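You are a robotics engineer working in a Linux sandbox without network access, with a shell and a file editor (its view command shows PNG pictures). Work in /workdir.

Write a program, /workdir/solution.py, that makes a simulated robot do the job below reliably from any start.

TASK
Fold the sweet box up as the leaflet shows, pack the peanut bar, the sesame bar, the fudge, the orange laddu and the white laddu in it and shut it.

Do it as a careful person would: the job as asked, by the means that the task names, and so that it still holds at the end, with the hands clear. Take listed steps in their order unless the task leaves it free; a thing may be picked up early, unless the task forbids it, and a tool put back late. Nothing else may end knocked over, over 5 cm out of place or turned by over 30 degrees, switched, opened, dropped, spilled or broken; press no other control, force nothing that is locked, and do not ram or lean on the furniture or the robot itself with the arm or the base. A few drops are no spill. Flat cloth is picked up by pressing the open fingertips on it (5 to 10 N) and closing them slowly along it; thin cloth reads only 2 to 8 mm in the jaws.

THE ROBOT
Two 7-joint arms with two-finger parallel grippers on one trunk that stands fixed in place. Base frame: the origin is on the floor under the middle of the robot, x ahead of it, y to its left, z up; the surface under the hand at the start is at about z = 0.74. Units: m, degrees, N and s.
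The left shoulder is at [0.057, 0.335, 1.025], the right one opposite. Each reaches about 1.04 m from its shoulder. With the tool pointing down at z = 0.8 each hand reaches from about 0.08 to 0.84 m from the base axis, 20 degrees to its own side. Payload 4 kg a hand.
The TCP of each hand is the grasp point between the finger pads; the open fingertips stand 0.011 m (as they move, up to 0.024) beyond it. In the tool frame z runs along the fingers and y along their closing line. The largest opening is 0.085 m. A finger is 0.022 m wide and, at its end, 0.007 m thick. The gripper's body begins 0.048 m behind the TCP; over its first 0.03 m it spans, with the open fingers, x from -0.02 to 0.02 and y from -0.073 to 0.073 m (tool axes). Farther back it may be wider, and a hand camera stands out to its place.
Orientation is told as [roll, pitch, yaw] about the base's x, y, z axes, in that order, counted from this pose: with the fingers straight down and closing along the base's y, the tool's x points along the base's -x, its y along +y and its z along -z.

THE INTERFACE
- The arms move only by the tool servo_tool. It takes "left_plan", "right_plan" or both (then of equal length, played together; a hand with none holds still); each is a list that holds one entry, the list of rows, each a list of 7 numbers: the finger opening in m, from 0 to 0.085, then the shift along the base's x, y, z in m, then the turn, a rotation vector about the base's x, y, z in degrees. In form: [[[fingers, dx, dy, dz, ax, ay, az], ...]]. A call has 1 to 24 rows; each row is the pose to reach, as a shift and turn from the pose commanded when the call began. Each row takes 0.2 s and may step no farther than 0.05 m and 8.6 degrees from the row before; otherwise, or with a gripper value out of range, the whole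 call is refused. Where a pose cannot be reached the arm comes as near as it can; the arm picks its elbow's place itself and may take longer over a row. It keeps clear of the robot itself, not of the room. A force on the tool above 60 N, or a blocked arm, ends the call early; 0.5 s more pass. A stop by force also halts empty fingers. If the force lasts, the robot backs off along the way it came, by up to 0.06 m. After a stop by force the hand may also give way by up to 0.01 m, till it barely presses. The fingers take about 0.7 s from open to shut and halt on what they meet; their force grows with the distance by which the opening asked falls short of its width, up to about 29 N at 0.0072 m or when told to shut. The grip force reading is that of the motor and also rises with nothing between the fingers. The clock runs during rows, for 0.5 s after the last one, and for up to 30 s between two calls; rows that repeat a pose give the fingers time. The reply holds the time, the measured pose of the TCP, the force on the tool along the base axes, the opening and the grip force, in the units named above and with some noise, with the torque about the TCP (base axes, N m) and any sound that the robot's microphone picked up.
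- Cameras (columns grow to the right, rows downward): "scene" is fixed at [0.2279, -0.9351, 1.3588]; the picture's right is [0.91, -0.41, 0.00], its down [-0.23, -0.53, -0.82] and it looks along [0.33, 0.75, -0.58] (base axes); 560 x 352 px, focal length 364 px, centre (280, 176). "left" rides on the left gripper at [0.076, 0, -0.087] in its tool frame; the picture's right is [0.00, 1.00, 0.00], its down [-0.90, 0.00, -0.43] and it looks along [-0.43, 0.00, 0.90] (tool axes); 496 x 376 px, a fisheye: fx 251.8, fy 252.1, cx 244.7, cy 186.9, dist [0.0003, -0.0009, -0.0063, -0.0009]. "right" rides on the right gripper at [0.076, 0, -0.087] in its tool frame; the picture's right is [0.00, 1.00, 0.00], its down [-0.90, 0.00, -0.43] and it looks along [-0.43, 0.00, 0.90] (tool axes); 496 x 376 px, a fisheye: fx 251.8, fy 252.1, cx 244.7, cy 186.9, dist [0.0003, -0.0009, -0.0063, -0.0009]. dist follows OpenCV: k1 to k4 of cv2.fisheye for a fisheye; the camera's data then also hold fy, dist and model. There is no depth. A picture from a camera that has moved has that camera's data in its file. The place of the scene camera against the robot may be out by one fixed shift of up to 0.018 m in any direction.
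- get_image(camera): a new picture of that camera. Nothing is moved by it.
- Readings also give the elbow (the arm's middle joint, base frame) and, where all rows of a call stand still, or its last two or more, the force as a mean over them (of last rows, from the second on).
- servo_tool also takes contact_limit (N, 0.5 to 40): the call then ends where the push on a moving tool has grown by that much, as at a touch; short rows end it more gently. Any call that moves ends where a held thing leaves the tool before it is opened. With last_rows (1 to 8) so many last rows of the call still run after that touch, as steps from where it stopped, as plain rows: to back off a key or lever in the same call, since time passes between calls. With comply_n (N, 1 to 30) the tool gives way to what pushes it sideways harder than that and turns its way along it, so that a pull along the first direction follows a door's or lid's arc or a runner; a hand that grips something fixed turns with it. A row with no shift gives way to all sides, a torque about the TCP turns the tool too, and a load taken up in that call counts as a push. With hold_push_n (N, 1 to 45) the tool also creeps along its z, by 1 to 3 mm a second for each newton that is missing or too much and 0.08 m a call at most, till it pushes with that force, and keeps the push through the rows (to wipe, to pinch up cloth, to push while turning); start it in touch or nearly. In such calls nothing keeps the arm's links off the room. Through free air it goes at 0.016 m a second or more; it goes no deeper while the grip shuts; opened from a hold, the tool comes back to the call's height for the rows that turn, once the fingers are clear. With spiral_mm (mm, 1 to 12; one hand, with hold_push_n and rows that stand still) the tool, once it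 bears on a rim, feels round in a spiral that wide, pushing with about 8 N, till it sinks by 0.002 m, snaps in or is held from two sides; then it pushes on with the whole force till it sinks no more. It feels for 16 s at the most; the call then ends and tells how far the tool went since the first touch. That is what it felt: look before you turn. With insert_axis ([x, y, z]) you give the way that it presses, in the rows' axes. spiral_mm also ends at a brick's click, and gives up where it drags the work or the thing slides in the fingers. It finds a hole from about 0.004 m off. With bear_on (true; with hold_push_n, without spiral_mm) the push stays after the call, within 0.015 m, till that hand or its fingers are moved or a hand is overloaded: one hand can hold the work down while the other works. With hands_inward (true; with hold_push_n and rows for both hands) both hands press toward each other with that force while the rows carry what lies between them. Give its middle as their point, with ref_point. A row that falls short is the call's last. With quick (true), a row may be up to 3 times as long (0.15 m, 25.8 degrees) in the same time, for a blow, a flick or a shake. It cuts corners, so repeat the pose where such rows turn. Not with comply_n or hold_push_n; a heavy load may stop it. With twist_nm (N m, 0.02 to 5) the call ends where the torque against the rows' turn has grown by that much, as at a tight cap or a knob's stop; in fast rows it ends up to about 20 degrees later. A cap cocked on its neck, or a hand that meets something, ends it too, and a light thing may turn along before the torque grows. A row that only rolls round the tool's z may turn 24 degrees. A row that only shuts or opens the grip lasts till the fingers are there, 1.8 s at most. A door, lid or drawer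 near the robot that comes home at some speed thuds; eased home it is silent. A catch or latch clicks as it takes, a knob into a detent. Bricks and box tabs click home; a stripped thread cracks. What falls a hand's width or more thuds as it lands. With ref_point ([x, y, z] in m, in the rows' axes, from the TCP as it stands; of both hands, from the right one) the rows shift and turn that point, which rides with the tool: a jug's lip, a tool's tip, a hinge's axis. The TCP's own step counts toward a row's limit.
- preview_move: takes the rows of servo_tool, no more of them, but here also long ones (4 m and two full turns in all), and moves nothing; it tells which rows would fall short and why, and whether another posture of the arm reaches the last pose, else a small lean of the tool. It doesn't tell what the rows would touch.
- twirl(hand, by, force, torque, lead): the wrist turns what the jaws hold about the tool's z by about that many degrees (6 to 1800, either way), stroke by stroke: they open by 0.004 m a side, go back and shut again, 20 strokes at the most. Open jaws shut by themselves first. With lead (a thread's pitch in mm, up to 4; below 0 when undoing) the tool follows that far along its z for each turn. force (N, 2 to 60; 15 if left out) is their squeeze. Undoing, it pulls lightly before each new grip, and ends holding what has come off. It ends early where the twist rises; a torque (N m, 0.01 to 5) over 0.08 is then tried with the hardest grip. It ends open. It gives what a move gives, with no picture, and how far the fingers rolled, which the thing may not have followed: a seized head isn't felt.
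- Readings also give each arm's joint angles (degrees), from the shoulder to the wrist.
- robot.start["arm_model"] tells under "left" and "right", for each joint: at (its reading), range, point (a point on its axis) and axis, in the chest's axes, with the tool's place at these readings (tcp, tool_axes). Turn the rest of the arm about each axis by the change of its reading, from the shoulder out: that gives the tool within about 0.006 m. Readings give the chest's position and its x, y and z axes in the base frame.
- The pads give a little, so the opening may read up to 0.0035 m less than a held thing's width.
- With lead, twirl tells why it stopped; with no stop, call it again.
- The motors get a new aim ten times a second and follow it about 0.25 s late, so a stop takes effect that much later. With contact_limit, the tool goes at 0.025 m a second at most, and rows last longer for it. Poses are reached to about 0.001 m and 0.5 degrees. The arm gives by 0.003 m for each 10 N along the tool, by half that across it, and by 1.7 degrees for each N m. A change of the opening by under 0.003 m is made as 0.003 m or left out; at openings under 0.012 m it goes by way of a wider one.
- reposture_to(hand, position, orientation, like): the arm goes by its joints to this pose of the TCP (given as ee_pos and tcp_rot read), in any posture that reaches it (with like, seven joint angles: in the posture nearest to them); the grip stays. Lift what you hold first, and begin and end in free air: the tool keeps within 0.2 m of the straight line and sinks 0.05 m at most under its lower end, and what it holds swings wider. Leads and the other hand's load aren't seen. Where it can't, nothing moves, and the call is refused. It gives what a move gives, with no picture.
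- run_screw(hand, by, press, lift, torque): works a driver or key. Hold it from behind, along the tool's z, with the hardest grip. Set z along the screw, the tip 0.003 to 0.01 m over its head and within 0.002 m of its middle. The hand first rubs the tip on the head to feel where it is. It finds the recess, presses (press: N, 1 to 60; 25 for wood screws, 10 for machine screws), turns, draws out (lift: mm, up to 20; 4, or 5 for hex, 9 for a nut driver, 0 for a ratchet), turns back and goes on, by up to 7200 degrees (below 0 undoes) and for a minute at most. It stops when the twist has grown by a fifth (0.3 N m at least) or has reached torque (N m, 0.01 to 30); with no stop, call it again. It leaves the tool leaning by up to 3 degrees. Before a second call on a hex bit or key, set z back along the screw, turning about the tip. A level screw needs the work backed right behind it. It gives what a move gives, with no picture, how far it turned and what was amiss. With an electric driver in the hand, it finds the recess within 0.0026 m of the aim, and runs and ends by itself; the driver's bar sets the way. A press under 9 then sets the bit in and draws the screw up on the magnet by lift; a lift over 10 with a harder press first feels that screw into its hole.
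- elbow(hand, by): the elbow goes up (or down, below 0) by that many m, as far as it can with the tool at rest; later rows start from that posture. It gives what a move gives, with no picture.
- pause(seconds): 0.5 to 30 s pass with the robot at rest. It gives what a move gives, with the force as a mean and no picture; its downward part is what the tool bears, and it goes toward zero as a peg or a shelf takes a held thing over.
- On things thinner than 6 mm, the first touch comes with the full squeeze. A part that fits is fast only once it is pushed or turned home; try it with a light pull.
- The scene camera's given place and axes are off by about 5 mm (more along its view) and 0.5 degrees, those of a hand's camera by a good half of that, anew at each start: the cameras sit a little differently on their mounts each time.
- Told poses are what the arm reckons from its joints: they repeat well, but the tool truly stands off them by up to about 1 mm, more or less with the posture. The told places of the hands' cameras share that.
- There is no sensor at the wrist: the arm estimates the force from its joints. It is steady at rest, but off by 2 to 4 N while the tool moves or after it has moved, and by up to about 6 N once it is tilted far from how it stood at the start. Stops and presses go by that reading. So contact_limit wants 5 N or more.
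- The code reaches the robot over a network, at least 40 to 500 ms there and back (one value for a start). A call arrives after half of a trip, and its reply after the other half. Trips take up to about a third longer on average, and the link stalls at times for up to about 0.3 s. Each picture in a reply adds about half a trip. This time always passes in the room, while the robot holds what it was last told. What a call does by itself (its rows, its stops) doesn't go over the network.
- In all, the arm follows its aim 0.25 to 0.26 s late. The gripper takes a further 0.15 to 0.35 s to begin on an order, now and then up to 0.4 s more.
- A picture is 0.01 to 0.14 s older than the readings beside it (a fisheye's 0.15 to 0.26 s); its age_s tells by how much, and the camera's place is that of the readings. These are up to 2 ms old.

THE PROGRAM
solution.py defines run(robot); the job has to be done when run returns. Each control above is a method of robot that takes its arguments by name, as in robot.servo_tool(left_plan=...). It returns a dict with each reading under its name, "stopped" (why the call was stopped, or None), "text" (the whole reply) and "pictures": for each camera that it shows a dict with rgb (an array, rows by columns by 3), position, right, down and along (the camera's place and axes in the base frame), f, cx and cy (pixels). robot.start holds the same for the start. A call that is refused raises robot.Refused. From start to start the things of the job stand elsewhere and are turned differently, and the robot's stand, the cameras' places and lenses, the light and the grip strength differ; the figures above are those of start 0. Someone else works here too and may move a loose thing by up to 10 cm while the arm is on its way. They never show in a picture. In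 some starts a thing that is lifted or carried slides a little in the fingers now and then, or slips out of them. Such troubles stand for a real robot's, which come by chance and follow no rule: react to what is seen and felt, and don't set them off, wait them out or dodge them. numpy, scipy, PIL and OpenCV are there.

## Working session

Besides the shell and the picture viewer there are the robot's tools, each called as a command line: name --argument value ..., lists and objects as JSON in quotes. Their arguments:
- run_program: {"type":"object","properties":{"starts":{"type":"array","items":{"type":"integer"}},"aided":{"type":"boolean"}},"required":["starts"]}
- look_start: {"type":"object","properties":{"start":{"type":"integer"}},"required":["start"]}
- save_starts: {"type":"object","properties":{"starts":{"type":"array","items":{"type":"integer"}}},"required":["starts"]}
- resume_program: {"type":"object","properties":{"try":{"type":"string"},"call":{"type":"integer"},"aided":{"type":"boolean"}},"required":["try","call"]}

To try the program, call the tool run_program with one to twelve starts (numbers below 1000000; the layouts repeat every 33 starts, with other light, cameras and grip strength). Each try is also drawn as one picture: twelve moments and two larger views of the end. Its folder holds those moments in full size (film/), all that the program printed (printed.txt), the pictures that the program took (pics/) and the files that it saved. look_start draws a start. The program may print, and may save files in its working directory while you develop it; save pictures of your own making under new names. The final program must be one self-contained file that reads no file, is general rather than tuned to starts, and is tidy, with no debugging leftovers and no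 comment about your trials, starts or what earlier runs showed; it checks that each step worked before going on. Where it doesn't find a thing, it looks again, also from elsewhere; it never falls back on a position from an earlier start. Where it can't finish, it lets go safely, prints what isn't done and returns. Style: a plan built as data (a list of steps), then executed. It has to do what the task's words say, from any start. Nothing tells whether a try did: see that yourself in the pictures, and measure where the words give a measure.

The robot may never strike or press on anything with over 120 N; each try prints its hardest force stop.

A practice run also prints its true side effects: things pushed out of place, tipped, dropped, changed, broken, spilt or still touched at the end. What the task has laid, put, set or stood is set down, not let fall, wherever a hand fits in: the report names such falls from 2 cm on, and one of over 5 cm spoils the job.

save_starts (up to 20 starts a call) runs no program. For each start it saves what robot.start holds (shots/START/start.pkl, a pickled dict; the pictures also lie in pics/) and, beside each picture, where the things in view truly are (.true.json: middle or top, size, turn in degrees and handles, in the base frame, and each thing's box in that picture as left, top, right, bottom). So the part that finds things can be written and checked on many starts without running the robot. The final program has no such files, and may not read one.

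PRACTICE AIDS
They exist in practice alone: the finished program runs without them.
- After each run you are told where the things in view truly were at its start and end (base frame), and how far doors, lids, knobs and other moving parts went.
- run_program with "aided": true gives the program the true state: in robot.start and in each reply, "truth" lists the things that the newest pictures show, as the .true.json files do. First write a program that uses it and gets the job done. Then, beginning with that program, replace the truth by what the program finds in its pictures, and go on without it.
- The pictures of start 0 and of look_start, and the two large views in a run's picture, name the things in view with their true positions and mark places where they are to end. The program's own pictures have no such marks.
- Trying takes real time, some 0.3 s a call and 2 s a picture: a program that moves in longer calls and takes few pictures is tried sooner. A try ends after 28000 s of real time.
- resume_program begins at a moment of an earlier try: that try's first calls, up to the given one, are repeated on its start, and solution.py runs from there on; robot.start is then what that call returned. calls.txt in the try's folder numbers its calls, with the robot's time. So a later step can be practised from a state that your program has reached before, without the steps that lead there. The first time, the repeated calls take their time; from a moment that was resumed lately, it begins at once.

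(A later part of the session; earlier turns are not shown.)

```bash
cd /workdir && cat src/f_pack.py
```

```text
class Job(Folder):
    """The steps that survey the table, lay the work out and pack the sweets."""

    def __init__(self, robot):
        super().__init__(robot)
        self.sweets = {}
        self.packed = {}
        self.trail = []
        self.bare = None
        self.laid_out = False

    def calibrate(self):
        """Finds the blank, and takes both cameras' errors from views of it from all round."""
        self.arms.get_ready()
        pictures = {hand: [self.picture(hand)] for hand in HANDS}

        def views():
            self.gain = {hand: colour_gain(hand, pictures[hand]) for hand in HANDS}
            return [View(hand, picture, self.gain[hand], self.errors[hand])
                    for hand in HANDS for picture in pictures[hand]]

        self.box = Box().sought_in(views())
        spots = {}
        for hand, y in (("left", 130), ("right", -220)):
            away = self.box.to_table(pose(0, y, 0))[:2] - SHOULDER[hand][:2]
            spots[hand] = SHOULDER[hand][:2] + away * min(1, 650 / np.linalg.norm(away))
        spots["right"][1] = min(spots["right"][1], spots["left"][1] - 300)
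        for yaw, z in ((0, 90), (90, 210), (180, 80)):
            self.travel(z, left=pose(*spots["left"], z, yaw, opening=OPEN),
                        right=pose(*spots["right"], z, -yaw, opening=OPEN))
            for hand in HANDS:
                pictures[hand].append(self.picture(hand))
        seen = views()
        self.box = Box().sought_in(seen)
        self.box.fit(seen, (25, 12), {})
        self.box.fit(seen, (10, 6, 3, 2), {}, self.errors)
        require(self.box.match > 0.6, "the blank isn't to be seen")

    def others(self, *names):
        """All sweets but these, as sure sightings."""
        return [(1.0, other, place) for other, place in self.sweets.items() if other not in names]

    def find_sweets(self):
        """Looks the table over until all sweets that aren't packed are found. Returns the views."""
        wanted = [name for name in SWEETS if name not in self.packed]
        views, found = [], self.others(*wanted)
        spots = [(540, 190), (730, 190), (540, 20), (560, 350), (780, 320), (700, 0), (450, 150)]
        for x, y in spots + [self.box.place[:2] - (40, 0)] * self.locked:
            self.travel(left=looking_at("left", x, y, 340))
            views.append(self.view("left"))
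            found += [seen for name in wanted for seen in sightings(views[-1:], name, (x + 60, y), 270)
                      if seen[2][0] > self.table_edge]
            places = sort_out(found)
            if len(views) > 1 and len(places) == len(SWEETS):
                self.sweets = places
                return views
        raise Trouble("not found: " + ", ".join(name for name in wanted if name not in places))

    def survey(self):
        """Finds the table's near edge, the sweets and the bare wood between them."""
        self.travel(left=looking_at("left", 540, 190, 340), right=looking_at("right", 420, -300, 330))
        views = [self.view(hand) for hand in HANDS]
        self.table_edge = near_edge(views)
        views += self.find_sweets()
        wood = np.max([sample(view.wood * view.clear, view.project(grid(MAP_XS, MAP_YS, 0))) for view in views], axis=0)
        self.bare = cv2.medianBlur(np.uint8((wood > 0.5) & (MAP_XS > self.table_edge)[:, None]), 5)
        x = min(self.table_edge + 108, 585)
        places = [np.array([x, y, 0]) for y in (-185, -200, -215)]
        self.work_place = min(places, key=lambda place: len(self.in_the_way(place)))

    def way_to(self, goal):
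        """The blank's places as it slides to the goal, turning about its middle."""
        middle = np.array([0, -80])
        start, end = (np.r_[placed(middle, place), place[2]] for place in (self.box.place, goal))
        count = int(np.max(np.abs(end - start) / (18, 18, 4))) + 2
        return [np.r_[placed(-middle, place), place[2]] for place in np.linspace(start, end, count)]

    def distance_to_work(self, goal):
        """A map of the distance to where the blank will slide and be folded."""
        free = np.ones(self.bare.shape, np.uint8)
        blank = [panel.outline for panel in PANELS.values()]
        finger = rectangle(14, 34) + (EDGES["front wall"].offset, 220)
        on_the_way = [(blank, place, 1) for place in self.way_to(goal)[1:]]
        for outlines, place, margin in on_the_way + [(blank + [finger], goal, 10)]:
            for outline in outlines:
                corners = np.int32(np.round((placed(outline, place) - (MAP_XS[0], MAP_YS[0]))[:, ::-1] / 4))
                cv2.fillPoly(free, [corners], 0)
                cv2.polylines(free, [corners], True, 0, margin)
        return 4 * cv2.distanceTransform(free, cv2.DIST_L2, 5)

    def distance_to_tray(self):
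        """A map of the distance to the tray and its open lid."""
        x, y = np.moveaxis(self.box.local(grid(MAP_XS, MAP_YS, 0)[..., :2]), -1, 0)
        return np.maximum(np.abs(x), y) - WALL_Y - 20

    def in_the_way(self, goal):
        distance = self.distance_to_work(goal)
        return [name for name, place in self.sweets.items() if np.min(sample(
            distance, (top_points(name, place)[None, :, 1::-1] - (MAP_YS[0], MAP_XS[0])) / 4, 99)) < 1]

    def free_spot(self, name):
        """The nearest spot of the table that is known to have room for a sweet."""
        radius = np.linalg.norm(footprint(name, np.zeros(3)), axis=1).max()
        spots = grid(MAP_XS, MAP_YS, 0)[..., :2]
        room = np.minimum(4 * cv2.distanceTransform(self.bare, cv2.DIST_L2, 5),
                          self.distance_to_tray() if self.locked else self.distance_to_work(self.work_place))
        for other, place in self.sweets.items():
            if other != name:
                room = np.minimum(room, np.linalg.norm(spots - place[:2], axis=2) - SWEETS[other].length / 2)
        room[np.linalg.norm(spots - SHOULDER["left"][:2], axis=2) > 690] = 0
        cost = np.linalg.norm(spots - self.sweets[name][:2], axis=2) + 8 * np.maximum(radius + 30 - room, 0)
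        usable = room > radius + 8
        require(usable.any(), f"there is no room for the {name}")
        return spots[usable][np.argmin(cost[usable])]

    def sure_spot(self, name):
        """A free spot that has just been looked at, since other sweets may have been moved there."""
        for _ in range(3):
            spot = self.free_spot(name)
            self.look_over(spot)
            if np.linalg.norm(self.free_spot(name) - spot) < 40:
                break
        return self.free_spot(name)

    def set_aside(self, name):
        """Moves a sweet to a free spot within easy reach, first drawing nearer one that lies crosswise far off."""
        for depth in (2.5, 3.2, 3.8, 4.2, 4.5):
            self.find_again(name)
            spot = self.sure_spot(name)
            radial = bearing(spot - SHOULDER["left"][:2])
            grasp = self.choose_grasp(name, [np.r_[spot, radial + turn, 0, 0] for turn in (90, 45, 135, 0)], 0)
            if grasp:
                return self.carry(name, grasp)
            self.nudge(name, depth)
        raise Trouble(f"the fingers don't get at the {name}")

    def make_room(self):
        for _ in SWEETS:
            for name in self.in_the_way(self.work_place)[:1]:
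                self.set_aside(name)

    def is_in_place(self, slack=1):
        return np.all(np.abs(self.box.place - self.work_place) / slack < (13, 12, 4.5))

    def drag_paths(self):
        """For each hand, the poses in which its fingertips go along with the blank to the work place."""
        places = self.way_to(self.work_place + (0, 0, 0.15 * (self.work_place - self.box.place)[2]))

        def path(hand, y, yaw, most_lean):
            x = np.clip(self.table_edge + 45 - placed((0, y), self.box.place)[0], 0, 70)
            touches = [pose(x, y, CARD + FINGER_HALF_WIDTH * sin(lean), yaw, lean * heading(yaw))
                       for lean in sweep(0, most_lean, 1)]
            return [first_in_reach(hand, [Box(place).to_table(q) for q in touches]) for place in places]

        return {"left": path("left", 60, 112 - min(self.box.place[2], 0), 40), "right": path("right", -230, -225, 16)}

    def lay_straight(self):
        """Slides the blank to the work place. The fingertips slip a little; those that go farther press harder."""
        for _ in range(7):
            self.travel(**{hand: at_height(path[0], TRAVEL_Z) for hand, path in self.drag_paths().items()})
            require(self.look_around(), "the blank isn't where it was")
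            if self.is_in_place():
                self.laid_out = True
                return
            paths = self.drag_paths()
            self.move(**{hand: [shifted(path[0], z=8)] for hand, path in paths.items()})
            lengths = {hand: max(np.linalg.norm((path[-1] - path[0])[:2]), 4) for hand, path in paths.items()}
            for hand, path in paths.items():
                slip = (path[-1] - path[0])[:2] * (0.08 + 4 / lengths[hand])
                depth = 3 + 6 * lengths[hand] / max(lengths.values())
                paths[hand] = [shifted(q, *(slip * k / (len(path) - 1)), -depth) for k, q in enumerate(path)]
            self.move(6, **{hand: path[:1] for hand, path in paths.items()})
            self.move(**paths)
            self.box.place = self.work_place.copy()
        raise Trouble("the blank doesn't slide into place")

    def draw_near(self):
        """Takes the tray by its front wall and draws it toward the sweets, where both hands reach the lid."""
        self.over(left=astride_front(93.3, 75, 35))
        self.look(*HANDS)
        tops = np.concatenate([top_points(name, place) for _, name, place in self.others(*self.packed)]
                              + [np.zeros((0, 3))])
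        ahead = tops[(np.abs(tops[:, 0] - self.work_place[0]) < 115) & (tops[:, 1] > self.box.place[1] + WALL_Y), 1]
        self.go(25, left=[astride_front(93.3, 25, 35)] + [astride_front(93.3, 25, 7)] * 4)
        tip = self.tip("left")
        require(7.5 < tip[6] < 12 and tip[2] < 32, "the front wall isn't between the fingers")
        x = min(self.work_place[0], self.table_edge + 95)
        self.work_place[:2] = x, np.min(ahead - 140, initial=at_arms_length(x, 675))
        self.box.place = self.work_place.copy()
        self.go(15, left=[astride_front(93.3, 25, 7)])
        self.go(25, left=[astride_front(93.3, 25, 35)] * 3 + [astride_front(93.3, TRAVEL_Z, 35)] * 2)
        self.look(*HANDS)

    def take_stock(self, after_trouble):
        """Readies the arms for a step; after trouble, also finds the box and brings it back if it has strayed."""
        if self.arms.is_twisted():
            self.let_go()
            self.arms.move({hand: [at_height(q, max(q[2], 230))] for hand, q in self.arms.aim.items()})
            self.arms.get_ready()
        if after_trouble and self.gain:
            self.find_box()
            if self.laid_out and not self.is_in_place(1 if not self.packed else 3):
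                if self.locked:
                    self.draw_near()
                else:
                    self.lay_straight()

    def view_over(self, spot, height):
        """The left hand's view of a spot of the table, from as nearly above as it reaches."""
        yaw = 180 + bearing(spot - SHOULDER["left"][:2])
        eyes = [eye_over(*(spot + short * heading(yaw)), height, yaw, tilt)
                for short, tilt in ((-25, 10), (0, 25), (20, 35), (50, 45), (120, 45))]
        self.travel(height - 110, left=first_in_reach("left", eyes))
        return self.view("left")

    def look_over(self, spot, name=None):
        """Takes in the loose sweets that lie round a spot. Returns whether the named one is among them."""
        views = [self.view_over(spot, 200)]
        found = [(sure if other in self.packed else 0.85, other, place) for sure, other, place in self.others(name)]
        for _, loose, last in self.others(*self.packed):
            found += [(score + 0.1 * (np.linalg.norm((place - last)[:2]) < 6), loose, place)
                      for score, _, place in sightings(views, loose, spot, 130)]
        places = sort_out(found)
        self.sweets.update(places)
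        return name in places

    def follow_trail(self, name):
        """Looks along the way on which a sweet was lost, at each spot from three sides, until it is seen lying flat."""
        for _ in range(12):
            if not self.trail:
                return
            spot = self.trail.pop()
            toward = bearing(SHOULDER["left"][:2] - spot)
            views = [self.view_over(spot + way, 230) for way in turned([(40, 70), (-10, 0), (40, -70)], toward)]
            found = self.others(name) + sightings(views, name, spot, 100, fallen=True)
            place = sort_out(found, FAINT_LIKENESS).get(name)
            if place is not None and np.linalg.norm(place[:2] - spot) > 30:
                self.trail.append(place[:2])
            elif name in sort_out(found, LEAST_IF_FALLEN):
                self.sweets[name], self.trail = place, []
                if any(place[3:] % 180):
                    self.lay_flat(name)

    def find_again(self, name):
        """Looks at a sweet from close above, following it if it has been moved or has fallen."""
        self.follow_trail(name)
        for _ in range(4):
            last = self.sweets[name]
            if not self.look_over(last[:2], name):
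                self.find_sweets()
            if np.linalg.norm((self.sweets[name] - last)[:2]) < 25:
                return
        raise Trouble(f"the {name} isn't to be seen")

    def sees(self, name):
        """Whether the left hand's camera sees the sweet where it should be."""
        place = self.sweets[name]
        return any(score > FAINT_LIKENESS and np.linalg.norm((seen - place)[:2]) < 13
                   for score, _, seen in sightings([self.view("left")], name, place, 12))

    def is_in_hand(self, name, lift):
        """Whether the sweet is seen so high over its place, rather than lying there or not at all."""
        view, place, scores = self.view("left"), self.sweets[name], []
        for lower in (0, lift):
            view.at[2] -= lower
            scores.append(best_matches([view], SWEETS[name], place, 8, 1, [place[2:]])[0][0])
        return scores[1] > max(scores[0], FAINT_LIKENESS)

    def is_over_tray(self, point, margin=0):
        return self.locked and np.abs(self.box.local(point[:2])).max() < WALL_Y + margin

    def obstacles(self, name):
        """The top points of the box and of the other sweets."""
        rim = self.box.folded(RIM_PANEL, np.c_[RIM_POINT, np.full(len(RIM_POINT), CARD)])
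        return np.concatenate([rim] + [top_points(other, place) for _, other, place in self.others(name)])

    def nudge(self, name, depth):
        """Draws a sweet toward the left shoulder under the fingertips, as far as the way is clear."""
        sweet, place, obstacles = SWEETS[name], self.sweets[name], self.obstacles(name)
        yaw = 180 + bearing(place[:2] - SHOULDER["left"][:2])
        ends = placed([(0, side * (sweet.length - sweet.width) / 2) for side in (-1, 1)], place)
        touches = [pose(*max(ends, key=heading(yaw).dot), sweet.height + FINGER_HALF_WIDTH * sin(lean),
                        yaw, lean * heading(yaw)) for lean in (20, 35, 50, 60)]
        touch = first_in_reach("left", touches)

        def is_clear(way):
            tops = top_points(name, place) + (*way, 0)
            return (np.linalg.norm((tops[:, None] - obstacles)[..., :2], axis=2).min() > 8
                    and room_around(shifted(touch, *way), obstacles) > 4)

        ways = (length * heading(yaw + turn) for length in (130, 90, 50) for turn in (0, -20, 20, -40, 40, -60, 60))
        way = next((way for way in ways if all(is_clear(way * k) for k in sweep(0.2, 1, 0.2))), None)
        require(way is not None, f"the {name} is hemmed in")
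        self.travel(left=shifted(touch, z=12))
        self.move(5, left=[shifted(touch, z=-depth)])
        self.move(15, left=[shifted(touch, *way, -depth)] * 2 + [shifted(touch, *way, 30)])

    def choose_grasp(self, name, goals, floor):
        """The best poses in which the left hand takes a sweet and sets it down at the first goal that it can.

        A hand that tilts far or sways across its jaws reaches farther, but holds too loosely for a lift into the tray.
        """
        sweet, place, obstacles = SWEETS[name], self.sweets[name], self.obstacles(name)
        toward, present_yaw = SHOULDER["left"][:2] - place[:2], self.arms.aim["left"][3]
        tilts = sweep(-25, 25, 12.5) if floor else sweep(-50, 50, 12.5)
        sways = (0,) if floor or sweet.shape == "square" else (0, 10)
        picks = []
        for turn, tilt, sway, spare in itertools.product(range(0, 360, SYMMETRY[sweet.shape]), tilts, sways, (20, 10)):
            yaw = (place[2] + 90 + turn + 15) % 360 - 15
            pick = around(sweet, place, sway / 4, yaw, tilt, spare)
            pick[4:6] += sway * heading(yaw + 90) * np.sign(toward @ heading(yaw + 90))
            if can_lift("left", pick):
                room = min(room_around(pick, obstacles), 12)
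                behind_wall = self.is_over_tray(camera_of(pick)) != self.is_over_tray(place)
                if room > 2:
                    picks.append((abs(tilt) + 5 * sway - spare - 6 * room + 40 * behind_wall, tilt, pick))
        for goal in goals:
            options = []
            for tilt, flip in itertools.product({tilt for _, tilt, _ in picks}, (90, 270)):
                yaw = (goal[2] + flip + 15) % 360 - 15
                put = around(sweet, goal, floor, yaw, tilt, 6)
                if can_lift("left", put) and room_around(put, obstacles) > 2:
                    options += [(cost + 0.08 * (abs(pick[3] - present_yaw) + abs(yaw - pick[3])), pick, put)
                                for cost, pick_tilt, pick in picks if pick_tilt == tilt]
            if options:
                return Grasp(*min(options, key=lambda option: option[0])[1:], goal)
        return None

    def close_on(self, sweet, pick):
        """Closes the fingers until they just bear on a sweet. Returns the opening asked."""
        sway = abs(pick[4:6] @ heading(pick[3] + 90))
        for squeeze in SQUEEZES[sweet.shape]:
            opening = sweet.width - squeeze - sway / 25
            self.move(left=[pick] * 2 + [shifted(pick, opening=opening)] * 4)
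            pads_give = self.arms.measured("left")[6] < sweet.width - 0.15
            if (0.9 if pads_give else 2.2) < self.arms.grip_force("left") < 8 + sway / 3:
                return opening
        raise Trouble("the fingers get no gentle hold")

    def carry(self, name, grasp):
        """Picks a sweet up, carries it no higher than need be and sets it down; if the way is barred, puts it back."""
        pick, put, goal = grasp
        sweet = SWEETS[name]
        self.travel(left=shifted(pick, z=36))
        require(self.sees(name), f"the {name} has been moved")
        require(not self.arms.move({"left": [pick]}, 12, contact_limit=8), f"the fingers came down on the {name}")
        grip = self.close_on(sweet, pick)
        path = [shifted(q, z=70 if self.is_over_tray(q, sweet.length / 2 + 50) and not self.is_inside(name) else 42,
                        opening=grip) for q in spaced(pick, put, 30)]
        if self.arms.move({"left": [path[0], *path, path[-1]] + [shifted(put, z=30, opening=grip)] * 2}, 35):
            put, goal = pick, self.sweets[name]
            self.travel(left=shifted(pick, z=30, opening=grip))
        self.sweets[name] = goal
        held = self.is_in_hand(name, 30)
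        if held:
            self.arms.move({"left": [shifted(put, z=0.5, opening=grip)]}, 12, contact_limit=8)
        down = shifted(self.arms.aim["left"], opening=put[6])
        self.move(25, left=[down] * 3 + [at_height(down, 60), shifted(at_height(down, TRAVEL_Z), opening=OPEN)])
        if not (held and self.sees(name)):
            self.trail = list(spaced(pick[:2], put[:2], 120))
            self.find_again(name)
        require(held, f"the {name} has slipped out of the fingers")
        require(np.linalg.norm((self.sweets[name] - grasp.goal)[:2]) < 13, f"the {name} hasn't arrived")

    def lay_flat(self, name):
        """Takes a tipped sweet to a free spot, and there lowers it about its foot or tips it off its edge."""
        sweet, place = SWEETS[name], self.sweets[name]
        axes, foot = frame_of(sweet, place)
        self.trail = [place[:2]]
        spot = self.sure_spot(name)
        on_edge = abs(axes[0, 2]) > 0.8
        across, rising = axes[[2, 0] if on_edge else [0, 1]]
        rising *= np.sign(rising[2])
        held = sweet._replace(width=sweet.height, length=sweet.width) if on_edge else sweet
        yaw, lever = (bearing(across) + 45) % 180 + 45, held.length - 23
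        pick = pose(*(foot + axes[2] * sweet.height / 2 + rising * (lever - held.length / 2)), yaw,
                    opening=held.width + 22)
        self.travel(120, left=shifted(pick, z=45))
        require(not self.arms.move({"left": [pick]}, 12, contact_limit=8), f"the fingers came down on the {name}")
        grip = held.width - 2.5 if sweet.shape == "bar" else self.close_on(held, pick)
        if on_edge:
            put, onward = pose(*(spot + 30 * across[:2]), lever + 2, yaw, opening=grip), -across[:2]
            laying = [put] * 2 + [shifted(put, opening=45)] * 3 + [shifted(put, z=13, opening=45)]
            laying.append(shifted(put, *(60 * onward), 13, OPEN))
        else:
            onward = heading(yaw) * np.sign((rising - axes[2] / 5)[:2] @ heading(yaw))
            laying = [pose(*(spot + onward * (lever * cos(a) - held.length / 2)), lever * sin(a) + 6 * cos(a), yaw,
                           opening=grip) for a in sweep(bearing((rising[:2] @ onward, rising[2])), 0, 10)]
            laying += [laying[-1]] + [shifted(laying[-1], opening=pick[6])] * 4
        self.move(left=[shifted(pick, opening=grip)] * 6)
        self.travel(pick[2] + 65, left=shifted(laying[0], z=15))
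        self.trail.append(spot)
        self.move(10, left=laying)
        self.move(left=[at_height(laying[-1], 120)])

    def is_inside(self, name):
        """Whether a sweet lies in the tray, clear of where the wings and the flap come down."""
        outline = self.box.local(footprint(name, self.sweets[name]))
        return np.all((outline > (-82, -89)) & (outline < (82, 80)))

    def in_tray(self, slot):
        return np.r_[placed(slot[:2], self.box.place), slot[2] + self.box.place[2], 0, 0]

    def free_slots(self, name):
        """Places in the tray that are clear of the other sweets, the sweet's own first."""
        own = np.array(SWEETS[name].slot, float)
        slots = [own + way for way in itertools.product(range(-108, 109, 6), range(-108, 109, 6), (0, 45, -45, 90))]
        taken = np.concatenate([[(0, 0, 0)]] + [top_points(other, at) for _, other, at in self.others(name)])[:, :2]
        for slot in sorted(slots, key=lambda slot: np.linalg.norm((slot - own) / (1, 1, 1.5))):
            goal = self.in_tray(slot)
            apart = np.abs(turned(taken - goal[:2], -goal[2])) - (SWEETS[name].width / 2, SWEETS[name].length / 2)
            if np.all(np.abs(footprint(name, slot) + (0, 4)) < (76, 79)) and apart.max(axis=1).min() > 5:
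                yield goal

    def pack(self, name):
        """Lays a sweet in the tray, anew if it has fallen in; one that lies awkwardly is first set down nearer."""
        self.over(left=eye_over(10, 40, 200, 160, 15), right=pose(0, -277, 230, -180, opening=45))
        self.look(*HANDS)
        self.sweets.update({other: self.in_tray(slot) for other, slot in self.packed.items()})
        self.find_again(name)
        grasp = self.choose_grasp(name, itertools.islice(self.free_slots(name), 9), CARD)
        if not grasp and not self.is_inside(name):
            self.set_aside(name)
            self.find_again(name)
            grasp = self.choose_grasp(name, self.free_slots(name), CARD)
            require(grasp, f"the fingers don't get at the {name}")
        if grasp:
            self.carry(name, grasp)
        place = self.sweets[name]
        self.packed[name] = np.r_[self.box.local(place[:2]), place[2] - self.box.place[2]]


Step = namedtuple("Step", "what action arguments", defaults=[()])
PLAN = [
    Step("find the blank", Job.calibrate),
    Step("find the sweets", Job.survey),
    Step("clear the work place", Job.make_room),
    Step("lay the blank straight", Job.lay_straight),
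    Step("fold the near side up", Job.raise_panel, ("near side", 160, 78)),
    Step("fold the far side up", Job.raise_panel, ("far side", 160, 78)),
    Step("turn the near front ear in", Job.turn_ear, ("near front ear", RIGHT_ON_FLOOR, 180, (0, 10), 135, 50)),
    Step("turn the far front ear in", Job.turn_ear, ("far front ear", RIGHT_ON_FLOOR, 180, (-11, 15), 135, 50)),
    Step("fold the front wall up", Job.raise_front),
    Step("roll the inner wall in", Job.roll_in),
    Step("seat the tabs", Job.seat_tabs),
    Step("turn the near back ear in", Job.turn_ear, ("near back ear", LEFT_IN_TRAY, -180, (0, -10), 180, 82)),
    Step("turn the far back ear in", Job.turn_ear, ("far back ear", LEFT_IN_TRAY, -180, (0, -10), 180, 82)),
    Step("draw the tray nearer", Job.draw_near),
    Step("fold the back wall up", Job.raise_back),
    Step("rest the lid on the table", Job.rest_lid),
    Step("crease the near wing", Job.raise_panel, ("near wing", 172, 80)),
    Step("crease the far wing", Job.raise_panel, ("far wing", 172, 80)),
    Step("crease the flap", Job.raise_panel, ("flap", 108, 38)),
    Step("crease the near wing anew", Job.raise_panel, ("near wing", 172, 80)),
    Step("lift the lid off the table", Job.lift_lid),
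    *(Step("pack the " + name, Job.pack, (name,)) for name in SWEETS),
    Step("shut the lid", Job.shut_lid),
]
ATTEMPTS = 4


def carry_out(job, step):
    """Tries a step until its checks pass, letting go and looking anew in between."""
    for attempt in range(ATTEMPTS):
        try:
            job.take_stock(attempt > 0)
            step.action(job, *step.arguments)
            return True
        except (Trouble, job.robot.Refused, ValueError, IndexError, cv2.error) as trouble:
            print(f"{step.what}: {trouble}")
            job.let_go()
    return False


def run(robot):
    job = Job(robot)
    for number, step in enumerate(PLAN):
        if not carry_out(job, step):
            print("Not done: " + "; ".join(rest.what for rest in PLAN[number:]))
            return
    print("The box is folded, packed and shut.")
```

```bash
cd /workdir && cat src/c_sweets.py && cat h9.py
```

```text
# -------------------------------------------------------------- the sweets

# A sweet's place is (x, y, yaw, pitch, roll). Its width lies along the yaw; only a fall pitches or rolls it.
# `slot` is its x, y and yaw in the box.
Sweet = namedtuple("Sweet", "shape width length height colour slot")
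SWEETS = {
    "peanut bar": Sweet("bar", 40, 90, 20, (220, 151, 99), (30, -36, 0)),
    "sesame bar": Sweet("bar", 40, 90, 20, (245, 212, 167), (-30, -36, 0)),
    "fudge": Sweet("square", 44, 44, 22, (170, 198, 105), (0, 48, 0)),
    "orange laddu": Sweet("ball", 41, 41, 33, (243, 157, 58), (-54, 43, 90)),
    "white laddu": Sweet("ball", 41, 41, 33, (242, 218, 200), (54, 43, 90)),
}
SYMMETRY = {"bar": 180, "square": 90, "ball": 15}
# The pitches and rolls in which a fallen sweet may come to rest.
TIPPED = {"bar": [(pitch, 0) for pitch in (-75, -60, -45, -30, 30, 45, 60, 75, 90)] + [(0, -90), (0, 90), (0, 180)],
          "square": [(-60, 0), (60, 0), (0, -90), (0, 90)],
          "ball": []}
LABEL, LETTERING, STRIPE, CUP = (225, 220, 215), (185, 175, 168), (200, 75, 70), (60, 30, 25)
SWEET_LEVEL, BLUR, MARGIN_CELLS = 20.0, 2.2, 7
LEAST_LIKENESS, LEAST_IF_FALLEN, FAINT_LIKENESS = 0.76, 0.62, 0.42
DOUBT_IF_TIPPED, TINT_SPREAD = 0.02, 0.06

# The jaws are asked for so much less than a sweet's width, in turn, until they bear on it. Fudge dents easily.
SQUEEZES = {"bar": (1.3, 1.3, 1.4, 1.6, 1.9, 2.3, 2.7, 3.1, 3.5, 4.0),
            "square": (1.0, 1.0, 1.1, 1.2, 1.3, 1.5, 1.8, 2.2, 2.6, 3.0, 3.5),
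            "ball": (1.4, 1.6, 1.9, 2.3, 2.8, 3.3, 3.8, 4.4, 5.0)}

Grasp = namedtuple("Grasp", "pick put goal")


def rectangle(width, length):
    return np.array([(1, 1), (-1, 1), (-1, -1), (1, -1)]) * (width / 2, length / 2)


def circle(radius):
    return radius * heading(np.arange(0, 360, 15)).T


def placed(outline, place):
    return turned(outline, place[2]) + place[:2]


def footprint(name, place):
    sweet = SWEETS[name]
    outline = circle(sweet.width / 2) if sweet.shape == "ball" else rectangle(sweet.width, sweet.length)
    return placed(outline, place)


def top_points(name, place):
    """Points all over the sweet's top."""
    rim = footprint(name, place)
    rim = np.concatenate([np.linspace(a, b, int(np.linalg.norm(b - a) / 5) + 1, endpoint=False)
                          for a, b in zip(rim, np.roll(rim, -1, 0))])
    points = np.concatenate([place[:2] + (rim - place[:2]) * share for share in (1, 0.75, 0.5, 0.25)])
    return np.c_[points, np.full(len(points), SWEETS[name].height)]


def frame_of(sweet, place):
    """The axes of a sweet that rests at this place, and the middle of its underside."""
    axes = Rotation.from_euler("ZXY", place[2:], degrees=True).as_matrix().T
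    middle_z = np.abs(axes[:, 2]) @ (sweet.width, sweet.length, sweet.height) / 2
    return axes, (*place[:2], middle_z) - axes[2] * sweet.height / 2


def facets(sweet):
    """The sweet's faces, in the order in which they are painted: corners, outward direction and colour."""
    colour, (across, along, up) = np.array(sweet.colour, float), np.eye(3)

    def level(outline, z):
        return np.c_[outline, np.full(len(outline), z)]

    if sweet.shape == "ball":
        stack = [(level(circle(15 + z / 3), z), CUP) for z in sweep(0, 16, 2)]
        stack += [(level(circle(19 * cos(a)), 18 + 15 * sin(a)), colour * (3 + sin(a)) / 4) for a in sweep(0, 80, 10)]
        return [(corners, side * up, tint) for side in (1, -1) for corners, tint in stack[::side]]
    if sweet.shape == "bar":
        blocks = [(sweet.length, colour, (across, along, up)), (38, LABEL, (across, up))]
        marks = [(rectangle(sweet.width, 4) + (0, y), STRIPE) for y in (-17, 17)] + [(rectangle(33, 15), LETTERING)]
    else:
        blocks = [(sweet.length, colour, (across, along, up))]
        marks = [(circle(14), (3 * colour + LABEL) / 4)]
    faces = []
    for length, tint, outs in blocks:
        for out, side in itertools.product(outs, (1, -1)):
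            square = rectangle(1, 1) @ [np.roll(out, 1), np.roll(out, 2)] + (side * out + up) / 2
            faces.append((square * (sweet.width, length, sweet.height), side * out, tint))
    return faces + [(level(outline, sweet.height), up, tint) for outline, tint in marks]


FACETS = {sweet: facets(sweet) for sweet in SWEETS.values()}


def likeness(top_view, ground, cell, sweet, turn, eye):
    """How well each spot of a view from above matches the sweet as it looks, turned so, from `eye`."""
    half = int((np.hypot(sweet.width, sweet.length) / 2 + 10) / cell) + MARGIN_CELLS
    paint = np.full((2 * half + 1, 2 * half + 1, 4), (*ground, 0), np.uint8)
    axes, foot = frame_of(sweet, (0, 0, *turn))
    for corners, out, colour in FACETS[sweet]:
        corners, out = foot + corners @ axes, out @ axes
        if out @ (eye - corners[0]) > 0:
            seen = eye[:2] + (corners - eye)[:, :2] * (eye[2] - SWEET_LEVEL) / (eye[2] - corners[:, 2:])
            shaded = np.multiply(colour, (3 + max(out[2], 0) ** 0.5) / 4).tolist()
            cv2.fillConvexPoly(paint, np.int32(16 * (seen[:, ::-1] / cell + half)), (*shaded, 1), shift=4)
    mask = cv2.dilate(paint[..., 3], disc(MARGIN_CELLS)).astype(np.float32)
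    mask /= mask.sum()
    pattern = cv2.GaussianBlur(paint[..., :3].astype(np.float32), (0, 0), BLUR / cell)
    pattern -= np.einsum("ij,ijk->k", mask, pattern)
    power = np.einsum("ij,ijk->", mask, pattern ** 2)
    shared = sum(cv2.filter2D(top_view[..., k], -1, pattern[..., k] * mask) for k in range(3))
    variance = cv2.filter2D((top_view ** 2).sum(2), -1, mask) - (cv2.filter2D(top_view, -1, mask) ** 2).sum(2)
    return shared / np.sqrt(power * np.maximum(variance, 0.35 * power))


def from_above(view, xs, ys, cell):
    """The view laid out flat, and the colour of the ground; the fingers and plain card are given that colour."""
    pixels = view.project(grid(xs, ys, SWEET_LEVEL))
    flat, wood, card = sample(view.rgb, pixels), sample(view.wood, pixels) > 0.5, sample(view.card, pixels) > 0.5
    ground = np.median(np.vstack([flat[wood if 2.5 * wood.sum() > card.sum() else card], WOOD]), axis=0).clip(0, 255)
    if card.any():
        hue = cv2.GaussianBlur(flat[..., 1] / (flat[..., 0] + 1), (0, 0), 1 / cell)
        plain = (card & (np.abs(hue - np.median(hue[card]) - 0.04) < 0.08)).astype(np.uint8)
        _, patches = cv2.connectedComponents(cv2.morphologyEx(plain, cv2.MORPH_OPEN, disc(round(3 / cell))))
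        wide = (patches > 0) & (np.bincount(patches.ravel())[patches] * cell ** 2 > 2000)
        flat[cv2.dilate(wide.astype(np.uint8), disc(round(2 / cell))) > 0] = ground
    flat[sample(view.clear, pixels) < 0.5] = ground
    return cv2.GaussianBlur(flat, (0, 0), BLUR / cell), ground


def best_matches(views, sweet, centre, radius, cell, turns, count=1):
    """The places within `radius` of `centre` that look most like the sweet in all views, with their likeness."""
    steps = np.arange(-radius - 66, radius + 66 + cell, cell)
    xs, ys, scores = centre[0] + steps, centre[1] + steps, 0
    for view in views:
        top_view, ground = from_above(view, xs, ys, cell)
        scores += np.array([likeness(top_view, ground, cell, sweet, turn, view.at - (*centre[:2], 0))
                            - DOUBT_IF_TIPPED * any(turn[1:]) for turn in turns]) / len(views)
    inside = np.abs(steps) <= radius
    best, matches = scores.max(0) * np.outer(inside, inside), []
    for _ in range(count):
        row, column = np.unravel_index(np.argmax(best), best.shape)
        turn = turns[np.argmax(scores[:, row, column])]
        matches.append((best[row, column], np.array([xs[row], ys[column], *turn])))
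        best[np.hypot(xs[:, None] - xs[row], ys - ys[column]) < 30] = 0
    return matches


def tint_error(view, sweet, place):
    """How far the colour seen at both ends of a sweet is from its own."""
    ends = [(x, side * (sweet.length / 2 - inward), 0.6 * sweet.height)
            for x in (-6, 0, 6) for side in (-1, 1) for inward in (6, 9, 12)]
    axes, foot = frame_of(sweet, place)
    colour = np.median(sample(view.rgb, view.project(foot + ends @ axes)[None])[0], axis=0) + 1
    return np.linalg.norm(colour / colour.sum() - np.divide(sweet.colour, sum(sweet.colour)))


def sightings(views, name, centre, radius, fallen=False):
    """Likely places of one sweet that all views show, as (likeness, name, place). A fallen one may be tipped."""
    sweet = SWEETS[name]
    ball = sweet.shape == "ball"
    turns = [(yaw, *tip) for yaw in ([0] if ball else range(0, 180 if fallen else SYMMETRY[sweet.shape], 12))
             for tip in [(0, 0)] + TIPPED[sweet.shape] * fallen]
    found = []
    for rough, place in best_matches(views, sweet, centre, radius, 3, turns, 3):
        if rough > 0.35:
            if fallen:
                _, place = best_matches(views, sweet, place, 30, 3, turns)[0]
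            for step in (12, 8, 5) * bool(place[3]):
                near = place[2:] + list(itertools.product((-step, 0, step), repeat=3))
                _, place = best_matches(views, sweet, place, 12, 2, near)[0]
            near = [place[2:] + (yaw, 0, 0) for yaw in ([0] if ball else sweep(-12, 12, 2))]
            score, place = best_matches(views, sweet, place, 14, 2 if fallen else 1, near)[0]
            off_colour = np.median([tint_error(view, sweet, place) for view in views]) - TINT_SPREAD
            found.append((score - 2 * max(off_colour, 0), name, place))
    return found


def sort_out(found, least=LEAST_LIKENESS):
    """Shares the places out among the sweets so that their likenesses add up to the most."""

    def apart(a, b):
        return np.linalg.norm((a[2] - b[2])[:2]) > 36

    choices = {name: [] for name in SWEETS}
    for seen in sorted(found, key=lambda seen: -seen[0]):
        if seen[0] > least and all(apart(seen, better) for better in choices[seen[1]]):
            choices[seen[1]].append(seen)
    sets = (list(filter(None, picks)) for picks in itertools.product(*(own[:3] + [None] for own in choices.values())))
    best = max((picks for picks in sets if all(itertools.starmap(apart, itertools.combinations(picks, 2)))),
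               key=lambda picks: sum(seen[0] for seen in picks))
    return {name: place for _, name, place in best}


_move=Arms.move; _count={}
def _faulty(a,paths,step=42,**o):
    f=sys._getframe(1)
    if f.f_code.co_name=='carry' and step==35:
        name=f.f_locals['name']; job=f.f_locals['self']; P=paths['left']; n=_count.get(name,0)
        if job.locked and job.box.local(P[0][:2])[1]>135 and job.box.local(P[-1][:2])[1]<60 and n<(2 if 'bar' in name else 1):
            _count[name]=n+1; rng=np.random.default_rng(int(abs(P[0][0])*1000)); y=rng.uniform(55,125) if n or 'bar' not in name else rng.uniform(95,170)
            R=[r['left'] for r in a.rows(paths,step)]
            k=next(i for i,q in enumerate(R) if i>1 and job.box.local(q[:2])[1]<y+45)
            job.robot.p('DD staged',name,round(y))
            paths={'left':[shifted(q,opening=q[6]+8*(k-1<=i<k+3)) for i,q in enumerate(R)]}; step=40
    return _move(a,paths,step,**o)
Arms.move=_faulty
```

```bash
cd /workdir && cat src/a_arms.py && diff tmp/src_084/f_pack.py src/f_pack.py | grep '^<' | head -150
```

```text
"""Folds the sweet box, packs the five sweets in it and shuts it.

Lengths are in mm and angles in degrees. The table frame is the robot's base
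frame with z = 0 on the table top. The box frame has its origin under the
middle of the box's floor, y toward the front wall and the lid at -y.

A hand pose is (x, y, z, yaw, lean x, lean y, opening): the point between the
fingertips, the turn about the tool, and the way that the wrist leans.
"""
import itertools
import re
from collections import namedtuple
from contextlib import suppress

import cv2
import numpy as np
from scipy.optimize import least_squares
from scipy.spatial.transform import Rotation


class Trouble(Exception):
    """A step did not come off."""


def require(condition, complaint):
    if not condition:
        raise Trouble(complaint)


def sin(angle):
    return np.sin(np.radians(angle))


def cos(angle):
    return np.cos(np.radians(angle))


def heading(angle):
    return np.array([cos(angle), sin(angle)])


def bearing(way):
    return np.degrees(np.arctan2(way[1], way[0]))


def wrap(angle, period=360):
    return (angle + period / 2) % period - period / 2


def turned(points, angle):
    return np.asarray(points, float) @ np.array([heading(angle), heading(angle + 90)])


def rotation(vector):
    return cv2.Rodrigues(np.radians(np.asarray(vector, float)))[0]


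def sweep(first, last, step):
    return np.linspace(first, last, int(np.ceil(abs(last - first) / step)) + 1)


def spaced(first, last, step):
    """Points or poses from the first to the last, at most `step` apart on the table."""
    return np.linspace(first, last, int(np.linalg.norm((last - first)[:2]) / step) + 2)


# ---------------------------------------------------------------- the arms

HANDS = ("left", "right")
TABLE_ORIGIN = np.array([0.0, 0.0, 740.0])
SHOULDER = {"left": np.array([60.0, 330.0, 285.0]), "right": np.array([60.0, -330.0, 285.0])}
UPPER_ARM, FOREARM, WRIST_TO_TCP = 421.0, 314.0, 310.0
WRIST_RANGE = (260.0, 718.0)
ELBOW_OUT = [-30, 36, -66, 84, 33, 80, 144]
TOOL_DOWN = np.diag([-1.0, 1.0, -1.0])
OPEN = 85.0
FINGER_HALF_WIDTH = 11.0
FINGER_THICKNESS = 6.5
ROW_SHIFT, ROW_TURN, ROWS_PER_CALL = 46.0, 8.3, 24
MOST_GIVE = 24.0


def pose(x, y, z, yaw=0, lean=(0, 0), opening=0):
    return np.array([x, y, z, yaw, *lean, opening], float)


def shifted(q, x=0, y=0, z=0, opening=None):
    return np.r_[q[:3] + (x, y, z), q[3:6], q[6] if opening is None else opening]


def at_height(q, z):
    return shifted(q, z=z - q[2])


def tool_axes(q):
    return rotation((-q[5], q[4], 0)) @ rotation((0, 0, q[3])) @ TOOL_DOWN


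def attitude(turn, about):
    """The yaw (near `about`) and the lean of a tool that is turned so from pointing down."""
    up = turn[:, 2]
    lean = up[:2] / max(np.hypot(*up[:2]), 1e-9) * np.degrees(np.arccos(min(up[2], 1)))
    level = rotation((lean[1], -lean[0], 0)) @ turn
    return about + wrap(bearing(level[:, 0]) - about), lean


def tip_length(opening):
    """How far the fingertips stand beyond the TCP; they swing on links."""
    return np.sqrt(57.5 ** 2 - (opening / 2 - 5.7) ** 2) - 33


def tcp_of(q):
    return q[:3] - tool_axes(q)[:, 2] * tip_length(q[6])


def wrist_of(hand, q):
    """The way from the shoulder to the wrist."""
    return tcp_of(q) - WRIST_TO_TCP * tool_axes(q)[:, 2] - SHOULDER[hand]


def stretch(hand, q):
    return np.linalg.norm(wrist_of(hand, q))


def corner(side, other_side, opposite):
    """The angle between two sides of a triangle."""
    cosine = (side ** 2 + other_side ** 2 - opposite ** 2) / (2 * side * other_side)
    return np.degrees(np.arccos(np.clip(cosine, -1, 1)))


def wrist_bend(hand, q):
    """The least angle between forearm and tool, wherever the elbow is. A straight wrist may spin round."""
    span = stretch(hand, q)
    return np.degrees(np.arccos(tool_axes(q)[:, 2] @ wrist_of(hand, q) / span)) - corner(FOREARM, span, UPPER_ARM)


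def shoulder_bend(hand, q):
    """The least angle of the upper arm from upright, wherever the elbow is. An upright one may spin round."""
    span = stretch(hand, q)
    return np.degrees(np.arccos(wrist_of(hand, q)[2] / span)) - corner(UPPER_ARM, span, FOREARM)


def first_in_reach(hand, poses):
    """The first of the poses that the hand reaches with ease, or else the last."""
    return next((q for q in poses if stretch(hand, q) < WRIST_RANGE[1] - 10), poses[-1])


def at_arms_length(x, distance):
    """The y at which a point at this x lies so far to the right of the left shoulder."""
    return SHOULDER["left"][1] - np.sqrt(distance ** 2 - (x - SHOULDER["left"][0]) ** 2)


def can_lift(hand, q):
    """Whether the hand reaches a pose and above it, with the last joint well within its range."""
    return (all(WRIST_RANGE[0] < stretch(hand, shifted(q, z=z)) < WRIST_RANGE[1] for z in (0, 70))
            and abs(abs(q[3] - bearing(q[:3] - SHOULDER[hand])) - 155) < 147)


def hand_balls(q):
    """Balls that cover the fingers, the camera and the wrist: their centres and radii."""
    half = q[6] / 2
    balls = [(0, 0, *ball) for ball in ((100, 38), (140, 45), (190, 47), (240, 47), (290, 50), (335, 60))]
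    for x, y, back, radius in ((0, half + 3, 8, 12), (0, half + 3, 28, 12), (0, half + 16, 52, 16),
                               (0, 30 + 0.66 * half, 75, 18), (0, 45, 100, 20), (80, 25, 115, 28)):
        balls += [(x, y, back, radius), (x, -y, back, radius)]
    balls = np.array(balls)
    return balls[:, :3] * (1, 1, -1) @ tool_axes(q).T + q[:3], balls[:, 3]


def gap_between(left, right):
    (a, a_radii), (b, b_radii) = hand_balls(left), hand_balls(right)
    return np.min(np.linalg.norm(a[:, None] - b, axis=2) - a_radii[:, None] - b_radii)


class Arms:
    """Moves the hands through poses of the table frame."""

    def __init__(self, robot):
        self.robot = robot
        self.reading = robot.start
        self.aim = {hand: self.measured(hand) for hand in HANDS}
        self.clicks = 0

    def get_ready(self):
        """Brings both arms into a posture that leaves their joints room for the whole job."""
        for hand, y in zip(HANDS, (0.25, -0.25)):
            for position in ([0.5, y, 1.02], [0.58, y, 1.08], [0.48, 1.4 * y, 1.1]):
                with suppress(self.robot.Refused):
                    self.reading = self.robot.reposture_to(hand=hand, position=position, orientation=[0, 0, 0],
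                                                           like=ELBOW_OUT)
                    break
            self.aim[hand] = self.measured(hand)

    def is_twisted(self):
        """Whether a shoulder, an elbow or a wrist has swung over to its other side."""
        strayed = np.abs(np.subtract([self.reading[hand + "_joint angles"] for hand in HANDS], ELBOW_OUT))
        return np.any(strayed[:, [1, 2, 4, 5]] > (66, 120, 120, 80))

    def measured(self, hand, opening=None):
        reading = self.reading
        if opening is None:
            opening = min(OPEN, 1000 * reading[hand + "_width"])
        turn = Rotation.from_euler("xyz", reading[hand + "_tcp_rot"], degrees=True).as_matrix()
        about = (reading[hand + "_joint angles"][6] - 135) * (1 if hand == "right" else -1)
        tcp = 1000 * np.array(reading[hand + "_ee_pos"]) - TABLE_ORIGIN
        return pose(*(tcp - turn[:, 2] * tip_length(opening)), *attitude(turn, about), opening)

    def settle(self, hand):
        """Takes up, in free air, an error that a stop under load has left in the aim."""
        goal = self.aim[hand]
        for at_rest in (False, True):
            here = self.measured(hand, goal[6])
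            if np.linalg.norm((here - goal)[:3]) > 2.2:
                self.aim[hand] = here if at_rest else goal
                self.move({hand: [goal] * 2})

    def force(self, hand):
        return np.array(self.reading[hand + "_contact_force"])

    def grip_force(self, hand):
        return self.reading[hand + "_gripper_force"]

    def rows(self, paths, step):
        """Cuts the paths, which are played side by side, into rows short enough."""
        rows = [{hand: self.aim[hand] for hand in paths}]
        for i in range(max(map(len, paths.values()))):
            legs = {hand: (rows[-1][hand], path[min(i, len(path) - 1)]) for hand, path in paths.items()}
            count = max(max(np.linalg.norm((b - a)[:3]) / step,
                            np.linalg.norm(tcp_of(b) - tcp_of(a)) / ROW_SHIFT,
                            (abs(b[3] - a[3]) + np.linalg.norm((b - a)[4:6])) / ROW_TURN)
                        for a, b in legs.values())
            count = max(1, int(np.ceil(count - 1e-6)))
            rows += [{hand: a + (b - a) * (k + 1) / count for hand, (a, b) in legs.items()}
                     for k in range(count)]
        return rows[1:]

    def move(self, paths, step=42, **options):
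        """Plays the paths, at most `step` a row. Returns why it was stopped, or None."""
        rows = self.rows(paths, step)
        while rows:
            batch, before = rows[:ROWS_PER_CALL], dict(self.aim)
            plans = {hand + "_plan": [[self.servo_row(hand, row[hand]) for row in batch]] for hand in batch[0]}
            self.reading = self.robot.servo_tool(**plans, **options)
            self.aim.update(batch[-1])
            text, stopped = self.reading["text"], self.reading["stopped"]
            self.clicks += sum(line.count("click") for line in text.splitlines() if "heard" in line)
            if not stopped and "out of reach" not in text:
                rows = rows[ROWS_PER_CALL:]
                continue
            for hand in HANDS if stopped else paths:
                self.aim[hand] = self.measured(hand, self.aim[hand][6])
            row = re.search(r"stopped in row (\d+)", text)
            if "left the tool" not in text:
                return str(stopped or "out of reach")
            # Card that gives way between the fingers counts as a lost load too: go on, and let the cameras tell.
            rest = rows[min(int(row[1]) if row else len(batch), len(rows) - 1):]
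            rows = self.rows({hand: [poses.get(hand, before[hand]) for poses in rest] for hand in HANDS}, step)
        return None

    def servo_row(self, hand, q):
        start = self.aim[hand]
        turn = Rotation.from_matrix(tool_axes(q) @ tool_axes(start).T).as_rotvec(degrees=True)
        return np.r_[np.clip(q[6], 0, OPEN) / 1000, (tcp_of(q) - tcp_of(start)) / 1000, turn].tolist()


<         for x, y in ((540, 190), (730, 190), (540, 20), (560, 350), (780, 320), (700, 0), (450, 150)):
<             found += [seen for name in wanted for seen in sightings(views[-1], name, (x + 60, y), 270)
<     def free_spots(self, name, allowed):
<         """Spots of bare table for a sweet, the nearest first."""
<         room = np.minimum(4 * cv2.distanceTransform(self.bare, cv2.DIST_L2, 5), allowed)
<         return spots[usable][np.argsort(cost[usable])]
<     def set_aside(self, name, allowed):
<             spot = self.free_spots(name, allowed)[0]
<             grasp = self.choose_grasp(name, [np.r_[spot, radial + turn] for turn in (90, 45, 135, 0)], 0)
<                 self.set_aside(name, self.distance_to_work(self.work_place))
<         """Looks at a sweet from close above, following it if it has been moved."""
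<             yaw = 180 + bearing(last - SHOULDER["left"])
<             eyes = [eye_over(*(last[:2] + short * heading(yaw)), 200, yaw, tilt)
<                     for short, tilt in ((-25, 10), (0, 25), (20, 35), (50, 45), (120, 45))]
<             self.travel(left=first_in_reach("left", eyes))
<             found = [(score + 0.1 * (np.linalg.norm((place - last)[:2]) < 6), name, place)
<                      for score, _, place in sightings(self.view("left"), name, last, 130)]
<             place = sort_out(self.others(name) + found).get(name)
<             if place is None:
<             else:
<                 self.sweets[name] = place
<         return any(score > 0.42 and np.linalg.norm((seen - place)[:2]) < 13
<                    for score, _, seen in sightings(self.view("left"), name, place, 12))
<         yaw = 180 + bearing(place - SHOULDER["left"])
<             tops = top_points(name, place + (*way, 0))
<                     picks.append((abs(tilt) + 5 * sway - spare - 6 * room, tilt, pick))
<         grip, path = self.close_on(sweet, pick), []
<         for q in np.linspace(pick, put, int(np.linalg.norm((put - pick)[:2]) / 30) + 2):
<             over_wall = np.abs(self.box.local(q[:2])).max() < WALL_Y + sweet.length / 2 + 50
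<             path.append(shifted(q, z=70 if over_wall and self.locked else 42, opening=grip))
<         if self.arms.move({"left": [path[0], *path, path[-1], shifted(put, z=30, opening=grip)]}, 35):
<         self.arms.move({"left": [shifted(put, z=0.5, opening=grip)]}, 12, contact_limit=8)
<         if not self.sees(name):
<         return np.r_[placed(slot[:2], self.box.place), slot[2] + self.box.place[2]]
<             self.set_aside(name, self.distance_to_tray())
```

```bash
cd /workdir && ls runs/092_start128 && grep -n "" runs/092_start128/log.txt | sed -n '/F464/,/XX 525/p' | cut -c1-170 | head -70
```

```text
calls.txt
film
film.png
joints.txt
log.txt
out.pkl
pics
printed.txt
solution.py
states.pkl
437:DD  F464 true [1. 0.] y179 t44 | 0.78 [0,1,176,-45,0] 0.78 [0,1,176,-45,0]
438: S464 sesame 0.78 e[-0, 1]
439: S464 sesame 0.78 e[-0, 1]
440:  465 view_over:5 t871 L-4,207,90
441: S466 sesame 0.85 e[-0, 1] fudge 0.85 e[-1, 0] white 0.85 e[-1, 0] orange 0.93 e[-1, 0]
442:  467 lay_flat:13 t877 L17,106,99
443:  468 lay_flat:14 t880 L17,106,55
444:  469 lay_flat:25 t883 L17,106,55 w38.0 g2 fl(1 -0 3)
445:  470 lay_flat:26 t885 L26,191,66
446:  471 lay_flat:28 t889 L28,170,15 fl(-0 1 17) fr(-3 0 -2)
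447:  472 lay_flat:29 t890 L25,172,119
448:  473 view_over:5 t893 L-67,163,119
449:  475 view_over:5 t895 L5,203,119
450:  477 view_over:5 t897 L-12,284,119
451:DD  F478 true [ 2. -9.] y176 t90 | 0.82 [-1,0,155,90,25] 0.81 [-1,2,3,-87,4]
452: S478 sesame 0.82 e[-1, 0]
453: S478 sesame 0.82 e[-1, 0]
454:  479 view_over:5 t916 L-3,207,89
455: S480 sesame 0.85 e[-1, 0] fudge 0.85 e[-1, 0] white 0.85 e[-1, 0] orange 0.92 e[-2, 0]
456:  481 lay_flat:13 t921 L27,185,111
457:  482 lay_flat:14 t924 L28,185,66
458:  483 lay_flat:25 t926 L27,185,67
459:!! 483 stopped in row 6 (left hand): the held thing left the tool; the commanded pose is now the measured one
460:  484 lay_flat:25 t927 L27,185,67 R-0,-277,230
461:  485 lay_flat:26 t929 L27,149,82 fr(-3 0 0)
462:  486 lay_flat:28 t934 L27,216,6 fr(-3 0 0)
463:  487 lay_flat:28 t935 L27,216,6 fr(-3 0 0)
464:  488 lay_flat:29 t936 L27,216,121 fr(-3 -0 -0)
465:  489 view_over:5 t939 L-67,164,120
466:  491 view_over:5 t942 L6,204,119
467:  493 view_over:5 t943 L-13,283,119
468:DD  F494 true [ 2. 46.] y178 t180 | 0.86 [-1,1,176,0,180] 0.86 [-1,1,176,0,180]
469: S494 sesame 0.86 e[-1, 1]
470:  495 view_over:5 t958 L-63,204,120
471:  497 view_over:5 t960 L7,249,119 fr(-3 0 -0)
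472:  499 view_over:5 t962 L-17,327,119
473:DD  F500 true [ 1. -1.] y178 t180 | 0.86 [-2,0,176,0,180] 0.86 [-2,0,176,0,180]
474: S500 sesame 0.86 e[-2, 0]
475: S500 sesame 0.86 e[-2, 0]
476:  501 view_over:5 t977 L-5,251,89
477: S502 fudge 0.85 e[-1, 0] white 0.85 e[-1, 0] sesame 0.84 e[-1, 0] orange 0.95 e[-1, 0]
478:XX 502 pack the sesame bar: the sesame bar has slipped out of the fingers
479:  504 let_go:9 t982 L-17,256,168 R-1,-278,311 fr(-2 2 -3)
480:  505 find_box:5 t984 L-67,129,168 R-67,-171,169
481: V507 0.86 at [ 572. -117.9 -1.4] err [ 1. 0.4 -0.2] f=39/45
482: V507 0.87 at [ 572. -117.9 -1.4] err [ 1. 0.4 -0.2] f=39/45
483:  508 pack:2 t989 L-35,56,85 R0,-277,230
484: V510 0.79 at [ 572.2 -116.1 -1.4] err [ 0.9 2. -0.2]
485:  511 view_over:5 t992 L-10,255,89
486: S512 fudge 0.85 e[-1, 0] white 0.85 e[-1, 0] sesame 0.85 e[-1, -1] orange 0.95 e[-1, 0]
487:  513 carry:4 t997 L21,243,42 w60.0 g0 ask60.0
488: A514 0.73 [-1.  3.]
489:  515 carry:6 t1001 L21,244,6 w60.0 g0 ask60.0
490:  516 close_on:5 t1003 L21,243,7 w38.8 g0
491:  517 close_on:5 t1005 L21,243,7 w39.2 g0
492:  518 close_on:5 t1007 L22,243,6 w38.8 g0
493:  519 close_on:5 t1009 L21,243,7 w38.0 g0
494:  520 close_on:5 t1010 L21,243,7 w38.4 g0
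495:  521 close_on:5 t1012 L21,244,6 w37.6 g0
496:  522 close_on:5 t1014 L21,243,6 w38.0 g0
497:  523 close_on:5 t1016 L21,243,7 w36.9 g0
498:  524 close_on:5 t1018 L21,244,7 w36.9 g0
499:  525 close_on:5 t1020 L21,244,7 w36.4 g0
500:XX 525 pack the sesame bar: the fingers get no gentle hold
```

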